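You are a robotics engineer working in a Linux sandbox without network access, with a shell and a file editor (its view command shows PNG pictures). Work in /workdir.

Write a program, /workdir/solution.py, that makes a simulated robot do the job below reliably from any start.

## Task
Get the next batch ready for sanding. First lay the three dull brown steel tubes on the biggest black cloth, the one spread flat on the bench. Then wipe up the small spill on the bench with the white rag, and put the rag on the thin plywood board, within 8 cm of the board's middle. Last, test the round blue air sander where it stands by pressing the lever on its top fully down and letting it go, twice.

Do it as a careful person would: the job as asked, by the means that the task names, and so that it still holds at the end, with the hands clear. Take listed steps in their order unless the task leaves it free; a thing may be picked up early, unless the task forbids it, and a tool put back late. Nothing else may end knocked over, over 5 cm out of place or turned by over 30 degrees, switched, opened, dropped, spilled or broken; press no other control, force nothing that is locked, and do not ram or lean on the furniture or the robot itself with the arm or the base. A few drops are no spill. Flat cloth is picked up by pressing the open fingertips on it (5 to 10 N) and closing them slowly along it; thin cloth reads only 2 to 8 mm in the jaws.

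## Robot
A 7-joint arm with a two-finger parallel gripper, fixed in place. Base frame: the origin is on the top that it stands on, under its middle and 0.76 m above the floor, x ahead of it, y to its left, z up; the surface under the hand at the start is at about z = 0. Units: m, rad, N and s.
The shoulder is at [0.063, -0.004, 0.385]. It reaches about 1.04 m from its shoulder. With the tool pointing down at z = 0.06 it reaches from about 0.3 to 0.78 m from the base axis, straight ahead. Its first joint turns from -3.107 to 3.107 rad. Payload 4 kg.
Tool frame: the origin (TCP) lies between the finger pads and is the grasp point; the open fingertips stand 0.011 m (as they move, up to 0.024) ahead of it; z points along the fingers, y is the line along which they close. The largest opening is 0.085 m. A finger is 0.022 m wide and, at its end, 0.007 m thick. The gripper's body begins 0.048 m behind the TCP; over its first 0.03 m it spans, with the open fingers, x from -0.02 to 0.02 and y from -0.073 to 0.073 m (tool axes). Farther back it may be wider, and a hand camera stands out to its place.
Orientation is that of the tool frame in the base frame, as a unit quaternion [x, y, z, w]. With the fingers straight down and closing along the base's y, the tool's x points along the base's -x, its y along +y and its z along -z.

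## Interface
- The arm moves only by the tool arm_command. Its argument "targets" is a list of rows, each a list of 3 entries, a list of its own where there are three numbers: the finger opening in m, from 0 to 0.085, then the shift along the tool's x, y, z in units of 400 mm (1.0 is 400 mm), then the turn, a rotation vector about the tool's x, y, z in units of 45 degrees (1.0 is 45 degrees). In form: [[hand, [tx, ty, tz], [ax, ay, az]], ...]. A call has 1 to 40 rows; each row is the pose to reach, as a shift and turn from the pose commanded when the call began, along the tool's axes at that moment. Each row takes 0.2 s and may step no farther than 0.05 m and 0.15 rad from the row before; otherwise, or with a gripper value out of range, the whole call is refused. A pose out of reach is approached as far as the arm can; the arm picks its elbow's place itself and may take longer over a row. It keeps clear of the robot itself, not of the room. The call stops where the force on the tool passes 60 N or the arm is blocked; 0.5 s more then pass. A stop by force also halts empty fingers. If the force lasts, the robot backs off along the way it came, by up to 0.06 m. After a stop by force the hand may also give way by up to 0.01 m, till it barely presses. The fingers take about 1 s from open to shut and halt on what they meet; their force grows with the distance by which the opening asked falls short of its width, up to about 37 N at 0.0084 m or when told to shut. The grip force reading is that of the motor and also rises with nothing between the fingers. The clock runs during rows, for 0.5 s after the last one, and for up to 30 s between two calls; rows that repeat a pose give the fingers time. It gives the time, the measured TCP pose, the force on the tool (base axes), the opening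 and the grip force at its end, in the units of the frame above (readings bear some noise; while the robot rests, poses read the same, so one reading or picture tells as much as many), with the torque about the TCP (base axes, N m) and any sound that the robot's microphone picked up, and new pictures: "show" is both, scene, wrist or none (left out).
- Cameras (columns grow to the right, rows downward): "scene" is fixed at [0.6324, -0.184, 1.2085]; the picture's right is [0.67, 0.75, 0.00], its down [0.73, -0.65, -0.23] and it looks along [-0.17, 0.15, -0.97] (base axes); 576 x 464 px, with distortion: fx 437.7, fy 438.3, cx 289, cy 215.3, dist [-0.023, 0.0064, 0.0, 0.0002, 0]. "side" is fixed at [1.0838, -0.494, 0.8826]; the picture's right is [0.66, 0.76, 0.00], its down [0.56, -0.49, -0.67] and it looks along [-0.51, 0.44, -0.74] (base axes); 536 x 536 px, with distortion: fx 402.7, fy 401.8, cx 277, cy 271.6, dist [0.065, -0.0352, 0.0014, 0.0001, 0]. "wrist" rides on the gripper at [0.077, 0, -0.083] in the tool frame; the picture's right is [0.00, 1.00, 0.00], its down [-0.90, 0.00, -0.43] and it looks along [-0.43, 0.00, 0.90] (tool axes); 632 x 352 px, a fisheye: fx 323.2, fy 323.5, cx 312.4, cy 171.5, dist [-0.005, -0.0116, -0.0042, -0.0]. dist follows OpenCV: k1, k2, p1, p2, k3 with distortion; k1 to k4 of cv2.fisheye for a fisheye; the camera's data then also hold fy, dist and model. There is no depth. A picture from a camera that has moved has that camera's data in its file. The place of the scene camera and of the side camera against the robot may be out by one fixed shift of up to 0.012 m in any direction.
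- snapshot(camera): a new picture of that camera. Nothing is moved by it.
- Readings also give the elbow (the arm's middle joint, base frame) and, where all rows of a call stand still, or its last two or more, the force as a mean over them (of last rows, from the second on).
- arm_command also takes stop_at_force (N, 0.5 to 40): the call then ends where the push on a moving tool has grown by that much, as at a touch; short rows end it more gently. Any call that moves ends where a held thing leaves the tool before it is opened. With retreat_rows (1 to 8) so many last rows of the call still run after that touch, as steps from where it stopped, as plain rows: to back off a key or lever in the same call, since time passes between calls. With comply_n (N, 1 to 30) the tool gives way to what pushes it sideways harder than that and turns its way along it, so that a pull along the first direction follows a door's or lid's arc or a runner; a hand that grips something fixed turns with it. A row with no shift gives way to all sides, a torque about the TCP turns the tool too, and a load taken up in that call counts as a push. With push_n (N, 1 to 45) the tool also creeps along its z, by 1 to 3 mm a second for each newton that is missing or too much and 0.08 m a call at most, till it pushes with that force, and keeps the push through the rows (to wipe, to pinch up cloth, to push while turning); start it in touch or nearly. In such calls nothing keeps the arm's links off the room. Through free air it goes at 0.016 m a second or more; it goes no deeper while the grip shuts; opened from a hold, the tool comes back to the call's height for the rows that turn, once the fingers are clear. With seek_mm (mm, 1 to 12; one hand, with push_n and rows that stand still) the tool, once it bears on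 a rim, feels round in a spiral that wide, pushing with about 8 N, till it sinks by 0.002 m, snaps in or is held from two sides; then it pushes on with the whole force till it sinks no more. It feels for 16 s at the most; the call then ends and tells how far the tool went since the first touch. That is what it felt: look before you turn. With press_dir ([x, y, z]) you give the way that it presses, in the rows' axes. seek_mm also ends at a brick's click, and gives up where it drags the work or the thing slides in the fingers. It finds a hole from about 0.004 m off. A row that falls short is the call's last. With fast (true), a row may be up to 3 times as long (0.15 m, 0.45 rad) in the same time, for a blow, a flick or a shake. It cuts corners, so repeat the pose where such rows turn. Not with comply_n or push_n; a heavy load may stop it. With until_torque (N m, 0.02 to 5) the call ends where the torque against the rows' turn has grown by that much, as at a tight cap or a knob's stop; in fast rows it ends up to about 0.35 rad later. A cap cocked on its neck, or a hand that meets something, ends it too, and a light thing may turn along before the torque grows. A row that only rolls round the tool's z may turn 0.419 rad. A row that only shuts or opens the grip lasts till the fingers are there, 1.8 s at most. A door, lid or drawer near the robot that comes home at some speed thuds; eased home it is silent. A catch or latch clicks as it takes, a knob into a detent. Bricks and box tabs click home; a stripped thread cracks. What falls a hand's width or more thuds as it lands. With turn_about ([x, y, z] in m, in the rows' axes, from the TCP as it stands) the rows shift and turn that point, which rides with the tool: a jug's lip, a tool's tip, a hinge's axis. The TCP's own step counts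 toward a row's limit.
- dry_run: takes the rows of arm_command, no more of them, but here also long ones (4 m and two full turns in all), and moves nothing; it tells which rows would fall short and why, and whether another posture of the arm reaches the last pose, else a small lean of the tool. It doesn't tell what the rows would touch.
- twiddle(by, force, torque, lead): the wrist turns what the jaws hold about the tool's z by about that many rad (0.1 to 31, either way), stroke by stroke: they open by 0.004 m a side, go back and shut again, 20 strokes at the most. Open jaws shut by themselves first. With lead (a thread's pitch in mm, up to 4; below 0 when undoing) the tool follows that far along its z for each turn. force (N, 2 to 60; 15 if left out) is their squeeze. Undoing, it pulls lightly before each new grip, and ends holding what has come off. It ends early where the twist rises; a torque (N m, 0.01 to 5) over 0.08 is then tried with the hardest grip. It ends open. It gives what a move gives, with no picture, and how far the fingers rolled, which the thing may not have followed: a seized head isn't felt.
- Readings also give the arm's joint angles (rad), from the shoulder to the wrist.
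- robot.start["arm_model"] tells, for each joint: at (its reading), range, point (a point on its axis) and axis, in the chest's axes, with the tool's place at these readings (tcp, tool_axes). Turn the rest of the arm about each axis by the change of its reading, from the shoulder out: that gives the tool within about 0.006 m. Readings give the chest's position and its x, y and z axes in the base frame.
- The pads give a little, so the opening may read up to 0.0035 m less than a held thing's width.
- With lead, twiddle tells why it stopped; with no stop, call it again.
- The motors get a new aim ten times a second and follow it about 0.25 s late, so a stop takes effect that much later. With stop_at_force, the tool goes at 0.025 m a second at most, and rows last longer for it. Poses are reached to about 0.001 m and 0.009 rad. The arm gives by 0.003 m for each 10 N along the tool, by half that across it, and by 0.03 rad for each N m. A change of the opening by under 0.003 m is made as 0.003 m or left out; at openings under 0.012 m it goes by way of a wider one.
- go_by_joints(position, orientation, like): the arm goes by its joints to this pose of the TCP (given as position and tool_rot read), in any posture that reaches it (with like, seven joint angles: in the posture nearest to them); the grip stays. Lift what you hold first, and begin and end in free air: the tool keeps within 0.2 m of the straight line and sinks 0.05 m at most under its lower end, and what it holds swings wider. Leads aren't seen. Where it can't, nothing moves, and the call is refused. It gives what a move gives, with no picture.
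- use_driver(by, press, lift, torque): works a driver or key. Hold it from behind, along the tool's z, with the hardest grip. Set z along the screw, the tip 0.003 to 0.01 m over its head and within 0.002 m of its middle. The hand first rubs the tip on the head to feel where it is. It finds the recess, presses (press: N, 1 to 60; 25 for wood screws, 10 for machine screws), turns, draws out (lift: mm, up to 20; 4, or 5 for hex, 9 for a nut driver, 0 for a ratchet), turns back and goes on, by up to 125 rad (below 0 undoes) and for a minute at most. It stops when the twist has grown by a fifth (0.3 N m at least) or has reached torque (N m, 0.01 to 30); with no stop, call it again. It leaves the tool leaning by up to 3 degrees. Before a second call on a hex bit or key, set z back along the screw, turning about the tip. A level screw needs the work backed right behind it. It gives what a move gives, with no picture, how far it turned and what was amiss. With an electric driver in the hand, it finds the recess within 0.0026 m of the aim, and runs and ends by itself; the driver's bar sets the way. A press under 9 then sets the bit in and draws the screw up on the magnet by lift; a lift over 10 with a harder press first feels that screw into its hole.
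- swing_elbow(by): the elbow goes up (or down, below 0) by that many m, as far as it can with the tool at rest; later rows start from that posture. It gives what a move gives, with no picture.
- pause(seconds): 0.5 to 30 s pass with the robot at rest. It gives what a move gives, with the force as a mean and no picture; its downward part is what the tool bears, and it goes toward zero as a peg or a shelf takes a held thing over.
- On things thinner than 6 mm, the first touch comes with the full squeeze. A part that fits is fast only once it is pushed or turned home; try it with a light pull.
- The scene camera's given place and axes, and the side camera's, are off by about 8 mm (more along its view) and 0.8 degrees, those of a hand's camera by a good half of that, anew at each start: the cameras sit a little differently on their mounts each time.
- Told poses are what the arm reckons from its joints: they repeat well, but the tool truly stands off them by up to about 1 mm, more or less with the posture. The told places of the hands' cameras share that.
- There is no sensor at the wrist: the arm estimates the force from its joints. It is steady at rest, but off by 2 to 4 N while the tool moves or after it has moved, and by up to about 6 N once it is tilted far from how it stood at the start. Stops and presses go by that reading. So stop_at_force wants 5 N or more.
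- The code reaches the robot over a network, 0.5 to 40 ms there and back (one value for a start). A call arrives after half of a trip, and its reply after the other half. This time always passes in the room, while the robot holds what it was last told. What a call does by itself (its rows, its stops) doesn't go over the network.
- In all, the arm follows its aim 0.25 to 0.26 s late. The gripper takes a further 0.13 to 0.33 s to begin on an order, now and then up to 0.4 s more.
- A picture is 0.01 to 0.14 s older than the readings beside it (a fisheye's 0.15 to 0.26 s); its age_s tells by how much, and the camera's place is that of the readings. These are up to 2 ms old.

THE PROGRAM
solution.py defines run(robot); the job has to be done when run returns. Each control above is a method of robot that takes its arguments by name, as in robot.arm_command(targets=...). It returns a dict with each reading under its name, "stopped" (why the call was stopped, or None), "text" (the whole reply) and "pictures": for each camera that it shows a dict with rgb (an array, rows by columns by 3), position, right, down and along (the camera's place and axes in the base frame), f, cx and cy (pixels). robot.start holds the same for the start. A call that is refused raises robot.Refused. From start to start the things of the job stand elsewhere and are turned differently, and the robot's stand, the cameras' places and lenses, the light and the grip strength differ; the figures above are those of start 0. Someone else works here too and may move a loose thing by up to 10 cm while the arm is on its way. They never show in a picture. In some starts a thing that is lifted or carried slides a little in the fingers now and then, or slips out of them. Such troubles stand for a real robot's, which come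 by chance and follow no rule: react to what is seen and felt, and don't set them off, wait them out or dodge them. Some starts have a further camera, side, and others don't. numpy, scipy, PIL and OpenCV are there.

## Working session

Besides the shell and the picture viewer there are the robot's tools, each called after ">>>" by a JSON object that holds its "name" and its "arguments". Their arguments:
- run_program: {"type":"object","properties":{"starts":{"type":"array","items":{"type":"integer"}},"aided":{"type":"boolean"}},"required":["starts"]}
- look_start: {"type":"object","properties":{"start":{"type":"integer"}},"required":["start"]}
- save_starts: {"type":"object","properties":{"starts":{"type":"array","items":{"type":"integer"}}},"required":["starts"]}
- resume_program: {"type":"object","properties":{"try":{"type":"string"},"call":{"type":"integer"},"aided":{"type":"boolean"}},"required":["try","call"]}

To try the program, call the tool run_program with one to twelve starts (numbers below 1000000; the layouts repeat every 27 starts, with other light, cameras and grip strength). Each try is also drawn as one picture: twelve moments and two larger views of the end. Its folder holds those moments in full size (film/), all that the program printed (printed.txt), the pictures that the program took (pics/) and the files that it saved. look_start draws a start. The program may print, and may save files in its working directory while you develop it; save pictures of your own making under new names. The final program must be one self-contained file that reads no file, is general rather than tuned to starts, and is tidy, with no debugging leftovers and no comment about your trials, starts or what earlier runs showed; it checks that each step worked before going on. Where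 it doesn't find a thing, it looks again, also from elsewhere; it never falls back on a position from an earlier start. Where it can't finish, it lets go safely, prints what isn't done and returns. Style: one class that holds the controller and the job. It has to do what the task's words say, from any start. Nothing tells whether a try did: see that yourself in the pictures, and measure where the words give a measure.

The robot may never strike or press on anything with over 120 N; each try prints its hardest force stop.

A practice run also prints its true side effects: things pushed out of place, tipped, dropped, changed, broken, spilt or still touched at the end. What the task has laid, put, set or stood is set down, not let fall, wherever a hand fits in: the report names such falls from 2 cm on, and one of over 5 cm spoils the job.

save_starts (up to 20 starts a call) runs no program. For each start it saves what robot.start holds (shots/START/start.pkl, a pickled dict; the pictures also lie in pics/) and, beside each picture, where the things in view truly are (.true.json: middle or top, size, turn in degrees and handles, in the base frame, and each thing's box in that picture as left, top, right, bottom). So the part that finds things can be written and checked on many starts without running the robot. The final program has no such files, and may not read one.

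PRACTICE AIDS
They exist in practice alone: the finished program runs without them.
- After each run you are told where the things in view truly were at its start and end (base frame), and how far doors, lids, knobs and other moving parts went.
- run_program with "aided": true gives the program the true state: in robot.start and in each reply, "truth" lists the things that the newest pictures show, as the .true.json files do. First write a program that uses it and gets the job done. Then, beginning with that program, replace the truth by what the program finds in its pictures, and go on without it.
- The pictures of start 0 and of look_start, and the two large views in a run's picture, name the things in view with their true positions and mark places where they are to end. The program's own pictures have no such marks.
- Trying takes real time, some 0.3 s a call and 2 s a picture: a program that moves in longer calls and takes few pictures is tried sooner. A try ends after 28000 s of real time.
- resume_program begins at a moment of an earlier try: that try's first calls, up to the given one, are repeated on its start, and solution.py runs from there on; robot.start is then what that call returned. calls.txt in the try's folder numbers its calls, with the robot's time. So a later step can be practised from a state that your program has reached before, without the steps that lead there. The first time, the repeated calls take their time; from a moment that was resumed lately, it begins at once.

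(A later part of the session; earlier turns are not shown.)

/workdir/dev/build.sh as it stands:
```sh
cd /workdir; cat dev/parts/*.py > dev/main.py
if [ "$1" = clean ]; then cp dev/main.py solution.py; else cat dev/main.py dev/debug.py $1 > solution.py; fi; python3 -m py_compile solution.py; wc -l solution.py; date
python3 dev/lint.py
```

View /workdir/view/a.jpg

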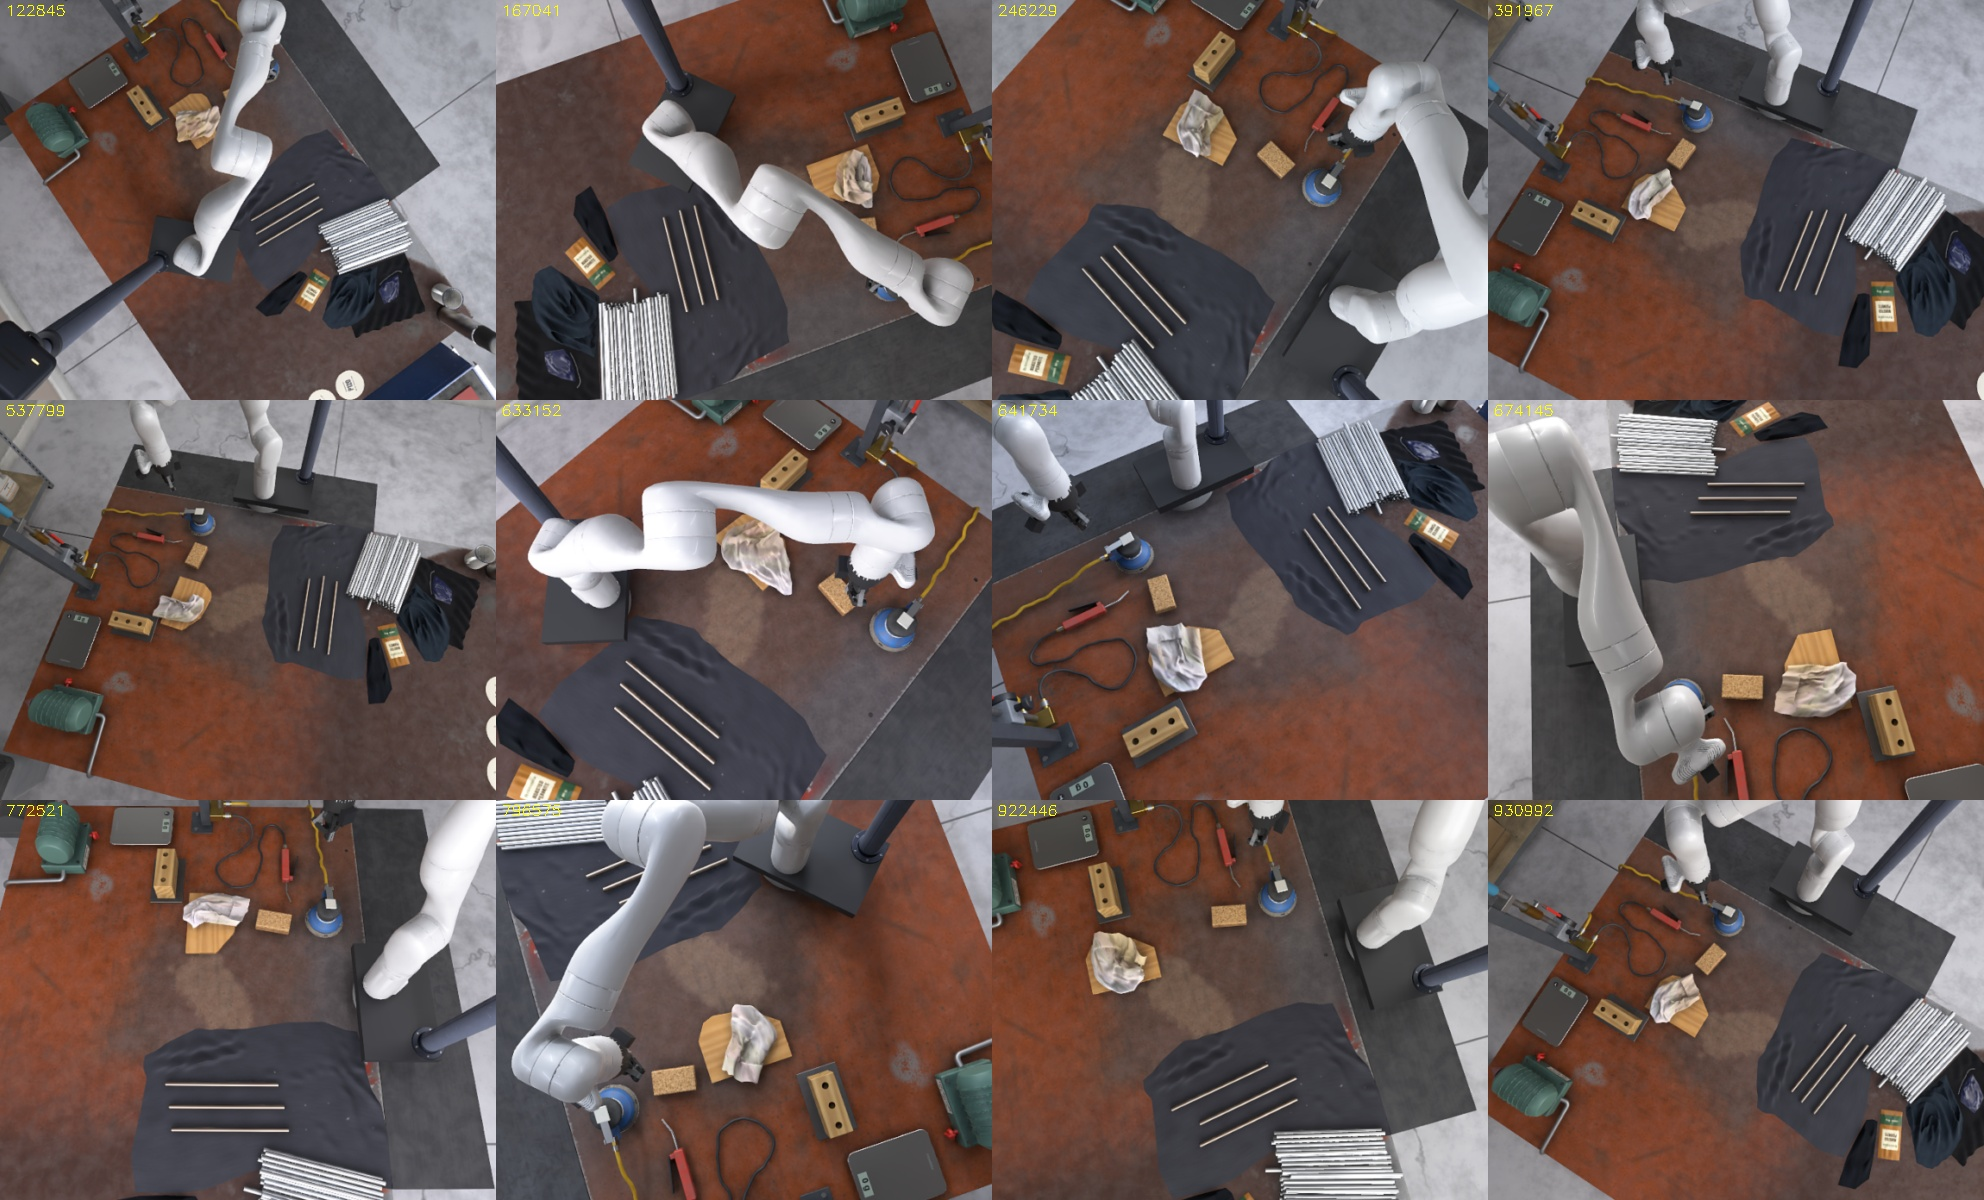

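```bash
cd /workdir && bash dev/build.sh clean; sed -n 1,420p solution.py
```

```text
1446 solution.py
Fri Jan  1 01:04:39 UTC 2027
UNDEFINED run {'refusal'}

"""Gets a sanding bench ready: tubes onto the cloth, spill wiped, rag onto the board, sander tested."""

import cv2
import numpy as np
from scipy import ndimage
from scipy.spatial.transform import Rotation

UP = np.array([0.0, 0.0, 1.0])
DOWN = Rotation.from_rotvec([np.pi, 0.0, 0.0])

# The robot, in its base frame.
SHOULDER = np.array([0.06, 0.0, 0.385])
HAND_LENGTH = 0.3095
WRIST_RANGE = (0.255, 0.728)
PLATE = np.array([[-0.10, -0.125, 0.065], [0.122, 0.225, 0.102]])
FOOT, FOOT_RADIUS = np.array([0.0, 0.0]), 0.125
MAST = np.array([-0.06, 0.17])
WIDE_OPEN = 0.085
FINGER_WIDTH, FINGER_THICKNESS = 0.022, 0.007
ROLL_LIMIT = 2.2
HAND_OUTLINE = np.array(
    [[x * i, y * k, z] for x, y, z in ((0.014, 0.036, -0.012), (0.02, 0.062, -0.05), (0.02, 0.073, -0.08),
                                      (0.038, 0.04, -0.07), (0.042, 0.042, -0.15))
     for i in (-1, 1) for k in (-1, 0, 1)]
    + [[x, y, -0.08] for x in (0.06, 0.105) for y in (-0.06, -0.03, 0.0, 0.03, 0.06)])

# The things of the job.
TUBE_COUNT = 3
TUBE_LENGTH, TUBE_RADIUS = 0.32, 0.0065
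BOARD_TOP = 0.009
RAG_WHITE = np.array([0.985, 0.988, 1.027])
GLARE = 85.0
SANDER_SKIRT_HEIGHT = 0.035
LEVER_PAD_HEIGHT, LEVER_TRAVEL = 0.113, 0.014

# How they are handled.
TOUCH_FORCE, PINCH_FORCE, WIPE_FORCE, LEVER_FORCE_LIMIT = 6.0, 7.0, 8.0, 50.0
TUBE_OPENING, RAG_OPENING, RAG_EDGE_OPENING = 0.028, 0.06, 0.042
TUBE_DRAG_LIFT, TUBE_LIFT, TUBE_HIGH_LIFT = 0.008, 0.04, 0.14
RAG_LIFT, TRAVEL_HEIGHT = 0.18, 0.18
RAKE_GAP, TUBE_SPACING = 0.03, 0.052
CLOTH_MARGIN, GRAZE_DEPTH = 0.065, 0.0015
RAG_TOLERANCE = 0.045
WIPE_RADIUS = 0.052
SMEAR_CELL, SMEAR_RANGE, DRY_AREA = 0.002, 0.135, 2e-5

# The map of the bench: a grid of cells seen from above.
CELL = 0.004
MAP_ORIGIN = np.array([-0.40, -1.12])
MAP_SHAPE = (420, 560)
FIRST_SURVEY = [(-0.9, 0.45), (0.0, 0.6), (0.9, 0.5)]
WIDE_SURVEY = [(-1.4, 0.45), (-0.6, 0.62), (-0.2, 0.35), (0.15, 0.8), (0.7, 0.7), (1.3, 0.42)]


class BenchJob:
    """The arm's controller, its sight and the job."""

    def __init__(self, robot):
        self.robot = robot
        self.reading = robot.start
        self.pos = np.array(robot.start["position"], float)
        self.rot = Rotation.from_quat(robot.start["tool_rot"])
        self.opening = WIDE_OPEN
        self.camera_shift = {name: np.zeros(3) for name in robot.start["pictures"]}
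        self.camera_gain = {name: np.ones(3) for name in robot.start["pictures"]}
        self.grid = MAP_ORIGIN + CELL * np.moveaxis(np.indices(MAP_SHAPE), 0, -1)
        self.cloth = np.zeros(MAP_SHAPE, bool)
        self.clutter = np.zeros(MAP_SHAPE, bool)
        self.things = {}
        self.tubes = []
        self.missed_grasps = []
        self.rag_shape = None
        self.wet_place = None
        self.wiped = []

    # ------------------------------------------------------------------ geometry

    @staticmethod
    def at_height(xy, z):
        xy = np.asarray(xy, float)[..., :2]
        return np.concatenate([xy, np.full(xy.shape[:-1] + (1,), z)], axis=-1)

    @staticmethod
    def heading(angle):
        return np.stack([np.cos(angle), np.sin(angle)], axis=-1)

    @staticmethod
    def angle_of(vector):
        return np.arctan2(vector[..., 1], vector[..., 0])

    @staticmethod
    def wrap(angle, period=2 * np.pi):
        return (angle + period / 2) % period - period / 2

    @staticmethod
    def radius_of(points):
        return np.linalg.norm(np.asarray(points)[..., :2] - SHOULDER[:2], axis=-1)

    @staticmethod
    def yaw(angle):
        return Rotation.from_rotvec(np.multiply.outer(angle, UP))

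    def turned(self, shape, angle):
        """Flat points turned about the origin, once for each angle."""
        return (shape[:, :1] * self.heading(angle)[..., None, :]
                + shape[:, 1:] * self.heading(angle + np.pi / 2)[..., None, :])

    @staticmethod
    def combinations(*values):
        return [axis.ravel() for axis in np.meshgrid(*values, indexing="ij")]

    @staticmethod
    def lookup(layer, points):
        """The values of a map layer at these places."""
        cells = (np.asarray(points)[..., :2] - MAP_ORIGIN) / CELL
        values = ndimage.map_coordinates(np.asarray(layer, np.float32), cells.reshape(-1, 2).T,
                                         order=1, mode="nearest")
        return values.reshape(cells.shape[:-1])

    @staticmethod
    def distance_to(mask):
        """A map layer of the distance to the nearest marked cell, up to 1 m."""
        cells = cv2.distanceTransform((~mask).astype(np.uint8), cv2.DIST_L2, 5)
        return np.minimum(cells * CELL, 1.0)

    def grown(self, mask, margin):
        return self.distance_to(mask) <= margin

    def without_specks(self, mask, radius):
        return self.grown(~self.grown(~mask, radius), radius)

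    def without_gaps(self, mask, radius):
        return ~self.without_specks(~mask, radius)

    @staticmethod
    def hull(mask):
        filled = np.zeros(mask.shape, np.uint8)
        if mask.any():
            cv2.fillConvexPoly(filled, cv2.convexHull(cv2.findNonZero(mask.astype(np.uint8))), 1)
        return filled > 0

    @staticmethod
    def patches(mask, least, most, cell=CELL):
        """The connected parts of a mask whose area lies in this range."""
        count, labels, stats, _ = cv2.connectedComponentsWithStats(mask.astype(np.uint8))
        return [labels == k for k in range(1, count)
                if least <= stats[k, cv2.CC_STAT_AREA] * cell ** 2 <= most]

    def along_tube(self, centre, angle, count=17):
        steps = np.linspace(-0.5, 0.5, count)[:, None] * TUBE_LENGTH
        return np.asarray(centre)[..., None, :] + steps * self.heading(angle)[..., None, :]

    def distance_to_tube(self, points, tube):
        """How far these places are from a tube's axis."""
        axis = self.heading(tube["angle"])
        offset = np.asarray(points)[..., :2] - tube["centre"]
        along = np.clip(offset @ axis, -TUBE_LENGTH / 2, TUBE_LENGTH / 2)
        return np.linalg.norm(offset - along[..., None] * axis, axis=-1)

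    # ------------------------------------------------------------------ cameras

    @staticmethod
    def project(view, points):
        """The pixels at which a view shows these points; far outside for those it can't show."""
        offset = np.asarray(points, float) - view["position"]
        x, y, z = offset @ view["right"], offset @ view["down"], offset @ view["along"]
        k = view.get("dist", np.zeros(5))
        if view.get("model") == "fisheye":
            radius = np.hypot(x, y) + 1e-12
            angle = np.arctan2(radius, z)
            t = angle * angle
            scale = angle * (1 + t * (k[0] + t * (k[1] + t * (k[2] + t * k[3])))) / radius
            u, v, ahead = x * scale, y * scale, angle < 1.4
        else:
            a, b = x / np.maximum(z, 1e-3), y / np.maximum(z, 1e-3)
            t = np.minimum(a * a + b * b, 1.5)
            scale = 1 + t * (k[0] + t * (k[1] + t * k[4]))
            u = a * scale + 2 * k[2] * a * b + k[3] * (t + 2 * a * a)
            v = b * scale + 2 * k[3] * a * b + k[2] * (t + 2 * b * b)
            ahead = z > 0.05
        pixels = np.stack([view["f"] * u + view["cx"],
                           view.get("fy", view["f"]) * v + view["cy"]], axis=-1)
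        return np.where(ahead[..., None], pixels, -9999.0).astype(np.float32)

    def joint_places(self):
        """Where the arm's joints are now."""
        model = self.robot.start["arm_model"]
        points, axes = np.array(model["point"], float), np.array(model["axis"], float)
        for k, turn in enumerate(np.subtract(self.reading["joint angles"], model["at"])):
            rotation = Rotation.from_rotvec(axes[k] * turn)
            points[k:] = points[k] + rotation.apply(points[k:] - points[k])
            axes[k:] = rotation.apply(axes[k:])
        return points + self.reading["chest position"]

    def robot_cover(self, view):
        """The pixels of a view that the robot, or the rag in its hand, may hide."""
        cover = np.zeros(view["rgb"].shape[:2], np.uint8)
        pos, rot = self.measured_pose()

        def box(corners, place=lambda points: points):
            points = np.stack(self.combinations(*np.linspace(*corners, 4).T), axis=-1)
            pixels = self.project(view, place(points))
            pixels = pixels[pixels[:, 0] > -9000].astype(np.int32)
            if len(pixels):
                cv2.fillConvexPoly(cover, cv2.convexHull(pixels), 1)

        def rod(start, end, radius, count=24):
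            points = np.linspace(start, end, count)
            for point, pixel in zip(points, self.project(view, points)):
                offset = point - view["position"]
                depth = np.linalg.norm(offset) if view["name"] == "wrist" else offset @ view["along"]
                if pixel[0] > -9000:
                    cv2.circle(cover, pixel.astype(int).tolist(), int(view["f"] * radius / depth), 1, -1)

        box(PLATE + [[-0.015, -0.015, 0.0], [0.015, 0.015, 0.0]])
        rod(self.at_height(FOOT, 0.0), self.at_height(FOOT, 0.02), FOOT_RADIUS - 0.02)
        rod(self.at_height(MAST, 0.1), self.at_height(MAST, 1.0), 0.05)
        rod(self.at_height(SHOULDER, 0.1), SHOULDER, 0.07)
        if view["name"] == "wrist":
            gap, tip = self.reading["width"] / 2, self.tip_ahead(self.reading["width"])
            for side in ([1, 1, 1], [1, -1, 1]):
                for corners in ([[-0.014, gap - 0.003, tip - 0.05], [0.014, gap + 0.016, tip + 0.002]],
                                [[-0.02, min(gap, 0.025), -0.065], [0.022, gap + 0.036, tip - 0.036]],
                                [[-0.02, 0.03, -0.075], [0.018, 0.075, -0.045]]):
                    box(np.multiply(corners, side), lambda points: pos + rot.apply(points))
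            if self.rag_shape is not None:
                cover |= self.held_rag_in(view, self.project(view, pos + rot.apply([0.0, 0.0, tip + 0.01])))
            rows, columns = np.indices(cover.shape)
            cover[np.hypot(columns - view["cx"], rows - view["cy"]) > view["f"]] = 1
        else:
            joints = self.joint_places()
            rod(joints[1], joints[3], 0.10)
            rod(joints[3], joints[5], 0.10)
            rod(joints[5], pos + rot.apply([0, 0, -0.04]), 0.09)
            rod(pos + rot.apply([0.08, -0.06, -0.1]), pos + rot.apply([0.08, 0.06, -0.1]), 0.05)
            if self.rag_shape is not None:
                rod(pos - 0.07 * UP, pos - 0.11 * UP, 0.11)
        return cover > 0

    @staticmethod
    def held_rag_in(view, pinch):
        """The pixels of the pale thing that hangs from the pinch in a view of the hand camera."""
        light, red, yellow = cv2.split(cv2.GaussianBlur(view["lab"], (0, 0), 1.5))
        _, labels = cv2.connectedComponents(((light > 45) & (red < 9) & (yellow < 0.4 * light)).astype(np.uint8))
        rows, columns = np.indices(labels.shape)
        near = labels[np.hypot(columns - pinch[0], rows - pinch[1]) < 45]
        rag = ndimage.binary_fill_holes(np.isin(labels, near[near > 0]))
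        return cv2.dilate(rag.astype(np.uint8), np.ones((41, 41), np.uint8))

    def as_view(self, name, picture):
        """A picture with its camera's place corrected, its colours and what the robot hides."""
        view = dict(picture, name=name, tool=self.measured_pose()[1])
        shift = self.camera_shift[name]
        view["position"] = picture["position"] + (view["tool"].apply(shift) if name == "wrist" else shift)
        view["lab"] = self.balanced_colours(view)
        view["free"] = (~self.robot_cover(view)).astype(np.uint8)
        return view

    def balanced_colours(self, view):
        rgb = np.clip(view["rgb"] * self.camera_gain[view["name"]] / 255, 0, 1)
        return cv2.cvtColor(rgb.astype(np.float32), cv2.COLOR_RGB2Lab)

    def sample(self, view, places, z):
        """The Lab colours that a view shows at a grid of places, and whether it shows them."""
        pixels = self.project(view, self.at_height(places, z))
        lab = cv2.remap(view["lab"], pixels, None, cv2.INTER_LINEAR, borderMode=cv2.BORDER_REPLICATE)
        seen = cv2.remap(view["free"], pixels, None, cv2.INTER_NEAREST) > 0
        slant = np.linalg.norm(places - view["position"][:2], axis=-1) / (view["position"][2] - z)
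        return lab, seen & (slant < 1.8)

    def from_above(self, view):
        """A view laid on the map: lightness, redness, yellowness and the cells that it shows."""
        if "map" not in view:
            lab, seen = self.sample(view, self.grid, 0.006)
            view["map"] = (*cv2.split(cv2.GaussianBlur(lab, (0, 0), 0.7)), seen)
        return view["map"]

    def sharpness(self, view, places):
        """A weight for what a view shows of these places: more for near and steep sight."""
        distance = np.linalg.norm(self.at_height(places, 0.0) - view["position"], axis=-1)
        return (view["f"] / 400) ** 2 * view["position"][2] / distance ** 3

    def calibrate_hand_camera(self, views):
        """Finds how the hand camera sits on its mount from the outline of the open finger pads."""
        shade = np.mean([np.log(view["rgb"].mean(axis=2) + 15) for view in views], axis=0)
        shade = cv2.GaussianBlur(shade, (0, 0), 0.8)
        x, y, z = FINGER_WIDTH / 2, WIDE_OPEN / 2, self.tip_ahead(WIDE_OPEN)
        edges = (([x, y + 0.0013, z - 0.024], [x, y + 0.0013, z], [1, 0, 0]),
                 ([x, y, z], [-x, y, z], [0, 0, 1]),
                 ([-x, y, z], [-x, y, z - 0.02], [-1, 0, 0]))
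        pairs = np.array([[(np.linspace(start, end, 12)[1:-1] + reach * np.array(outward)) * [1, side, 1]
                           for start, end, outward in edges for side in (-1, 1)]
                          for reach in (-0.0014, 0.0014)]).reshape(2, -1, 3)
        pos, rot = self.measured_pose()
        best = np.zeros(3)
        for span, count in ((0.0132, 23), (0.001, 9)):
            shifts = best + np.stack(self.combinations(*[np.linspace(-span, span, count)] * 3), axis=-1)
            pixels = self.project(views[-1], pos + (pairs - shifts[:, None, None]) @ rot.as_matrix().T)
            values = ndimage.map_coordinates(shade, [pixels[..., 1], pixels[..., 0]], order=1, mode="nearest")
            best = shifts[np.tanh((values[:, 1] - values[:, 0]) / 0.6).mean(axis=1).argmax()]
        self.camera_shift["wrist"] += best
        for view in views:
            view["position"] = view["position"] + view["tool"].apply(best)

    def calibrate_colours(self, name, views):
        """Takes the colour cast out of a camera, with the rag as its white card."""
        views = [view for view in views if view["name"] == name]
        inner = ~self.grown(~self.mask_of("rag"), 0.02)
        lab = np.concatenate([np.dstack(self.from_above(view)[:3])[inner & self.colours(view)[0]] for view in views])
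        lab = lab[lab[:, 0] < 92]
        if len(lab) > 100:
            white = cv2.cvtColor(np.median(lab, axis=0)[None, None], cv2.COLOR_Lab2RGB)[0, 0]
            self.camera_gain[name] *= RAG_WHITE * white.mean() / white
            for view in views:
                view["lab"] = self.balanced_colours(view)
                del view["map"]

    def calibrate_fixed_camera(self, name, views):
        """Shifts a fixed camera till its views of the bench agree with the hand camera's."""
        def mosaic(camera):
            chosen = [view for view in views if view["name"] == camera]
            weights = [self.from_above(view)[3] * self.sharpness(view, self.grid) ** 2 for view in chosen]
            total = np.sum(weights, axis=0)
            yellow = sum(weight * self.from_above(view)[2] for weight, view in zip(weights, chosen))
            yellow = yellow / np.maximum(total, 1e-9)
            detail = cv2.GaussianBlur(yellow, (0, 0), 1.5) - cv2.GaussianBlur(yellow, (0, 0), 4)
            return (detail * ~self.grown(total == 0, 0.03)).astype(np.float32)

        reach = 14
        match = cv2.matchTemplate(mosaic("wrist"), mosaic(name)[reach:-reach, reach:-reach], cv2.TM_CCORR_NORMED)
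        if match.max() > 0.15:
            shift = self.at_height((np.array(np.unravel_index(match.argmax(), match.shape)) - reach) * CELL, 0.0)
            self.camera_shift[name] += shift
            for view in views:
                if view["name"] == name:
                    view["position"] = view["position"] + shift
                    del view["map"]

    # ------------------------------------------------------------------ finding things

    def colours(self, view):
        """The cells of a view that are pale like the rag, stained as it may be by now, and those like wood."""
        light, red, yellow, seen = self.from_above(view)
        bench = seen & (red > 4) & (yellow < 1.4 * red + 2) & (yellow > 0)
        level = np.median(light[bench]) if bench.sum() > 300 else 33.0
        bright = seen & (light > 1.25 * level + 9 + 1.2 * np.clip(red - 3, 0, 6))
        pale = bright & (np.abs(red) < 9) & (yellow > -17) & (yellow < 20)
        if self.wiped:
            stained = bright & (red < 12) & (yellow > 1.5 * red) & (yellow < 0.35 * (light + 16)) & ~self.clutter
            pale = self.without_gaps(pale | self.without_specks(pale | stained, 0.006), 0.012)
        wood = seen & ~pale & (light > 1.2 * level + 5) & (yellow >= 20) & (yellow > 1.6 * red)
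        return pale, wood

    @staticmethod
    def local_median(values, valid, size):
        """The median round each cell of values between 0 and 127, counting invalid cells as typical."""
        filled = np.where(valid, values, np.median(values[valid]) if valid.any() else 0.0)
        return cv2.medianBlur(np.clip(2 * filled, 0, 255).astype(np.uint8), size) / 2

    def describe(self, view, mask):
        """A patch of a view as a thing: its middle, its area and how well it is seen."""
        rim = self.grown(mask, 0.02) & ~self.grown(mask, 0.008)
        centre = self.grid[mask].mean(axis=0)
        whole = self.from_above(view)[3][rim].mean()
        return {"centre": centre, "mask": mask, "rim": rim, "whole": whole, "area": mask.sum() * CELL ** 2,
                "radius": self.distance_to(~mask).max(),
                "score": whole ** 4 * np.sqrt(self.sharpness(view, centre))}

    def boards_in(self, view):
        """Broad patches of wood."""
        wood = self.without_specks(self.without_gaps(self.colours(view)[1], 0.006), 0.02)
        cores = self.patches(~self.grown(~wood, 0.052), 0.001, 0.03)
        return [self.describe(view, wood & self.grown(core, 0.078)) for core in cores]

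    def rags_in(self, view):
        """Pale patches of a rag's size that lie on the bench and aren't striped like a pile of tubes."""
        light = self.from_above(view)[0]
        pale = ndimage.binary_fill_holes(self.without_gaps(self.colours(view)[0], 0.006))
        slopes = np.stack(np.gradient(light), axis=-1)
        found = []
        for mask in self.patches(self.without_specks(pale, 0.012), 0.007, 0.07):
            rag = self.describe(view, mask)
            inner = slopes[~self.grown(~mask, 0.012)]
            weak, strong = np.linalg.eigvalsh(inner.T @ inner)
            pile = strong > 5 * weak and (self.clutter[mask].mean() > 0.3 or not self.clutter.any())
            if not pile and rag["whole"] > 0.55 and rag["radius"] > 0.028:
                rag["score"] *= np.interp(rag["area"], [0.007, 0.025], [0.1, 1.0])
                found.append(rag)
        return found

    def spills_in(self, view):
        """Small, compact, orange-brown patches that stand alone on the bench."""
        light, red, yellow, seen = self.from_above(view)
        glow = light + yellow - 0.6 * red
        excess = glow - self.local_median(glow, seen, 41)
        found = []
        for mask in self.patches(self.without_specks(self.without_gaps(seen & (excess > 16), 0.006), 0.009), 0.0007, 0.007):
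            hue = np.median(red[mask]) / max(np.median(yellow[mask]), 1.0)
            if not (0.33 < hue < 0.66 and np.median(yellow[mask]) > 18):
                continue
            spill = self.describe(view, mask)
            bench = (np.abs(excess) < 14) & (red > 0) & (glow < np.median(glow[mask]) - 14)
            if bench[spill["rim"]].mean() > 0.8 and spill["whole"] > 0.8 and spill["area"] < 9 * spill["radius"] ** 2:
                spill["score"] *= (np.interp(hue, [0.33, 0.43], [0.2, 1.0])
                                   * np.interp(spill["area"], [0.0007, 0.002, 0.004, 0.007], [0.3, 1.0, 1.0, 0.1]))
                found.append(spill)
        return found

    def sanders_in(self, view):
        """Strongly blue patches or rings of the size of the sander's skirt."""
        lab, seen = self.sample(view, self.grid, SANDER_SKIRT_HEIGHT)
        light, red, yellow = cv2.split(cv2.GaussianBlur(lab, (0, 0), 0.7))
        blue = seen & (yellow < np.interp(light, [25, 45], [-13, -17])) & (red < -0.35 * yellow) & (light > 15) & (light < 75)
        blue = np.any([np.zeros_like(blue)] + self.patches(blue, 0.00015, 0.02), axis=0)
        found = []
        for patch in self.patches(self.grown(blue, 0.02), 0.004, 0.04):
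            sander = self.describe(view, self.hull(patch & blue))
            if 0.0012 < sander["area"] < 0.02:
                sander["score"] *= (np.interp(np.percentile(-yellow[patch & blue], 80), [17, 26], [0.05, 1.0])
                                    * np.interp(sander["area"], [0.0012, 0.003], [0.3, 1.0]))
```

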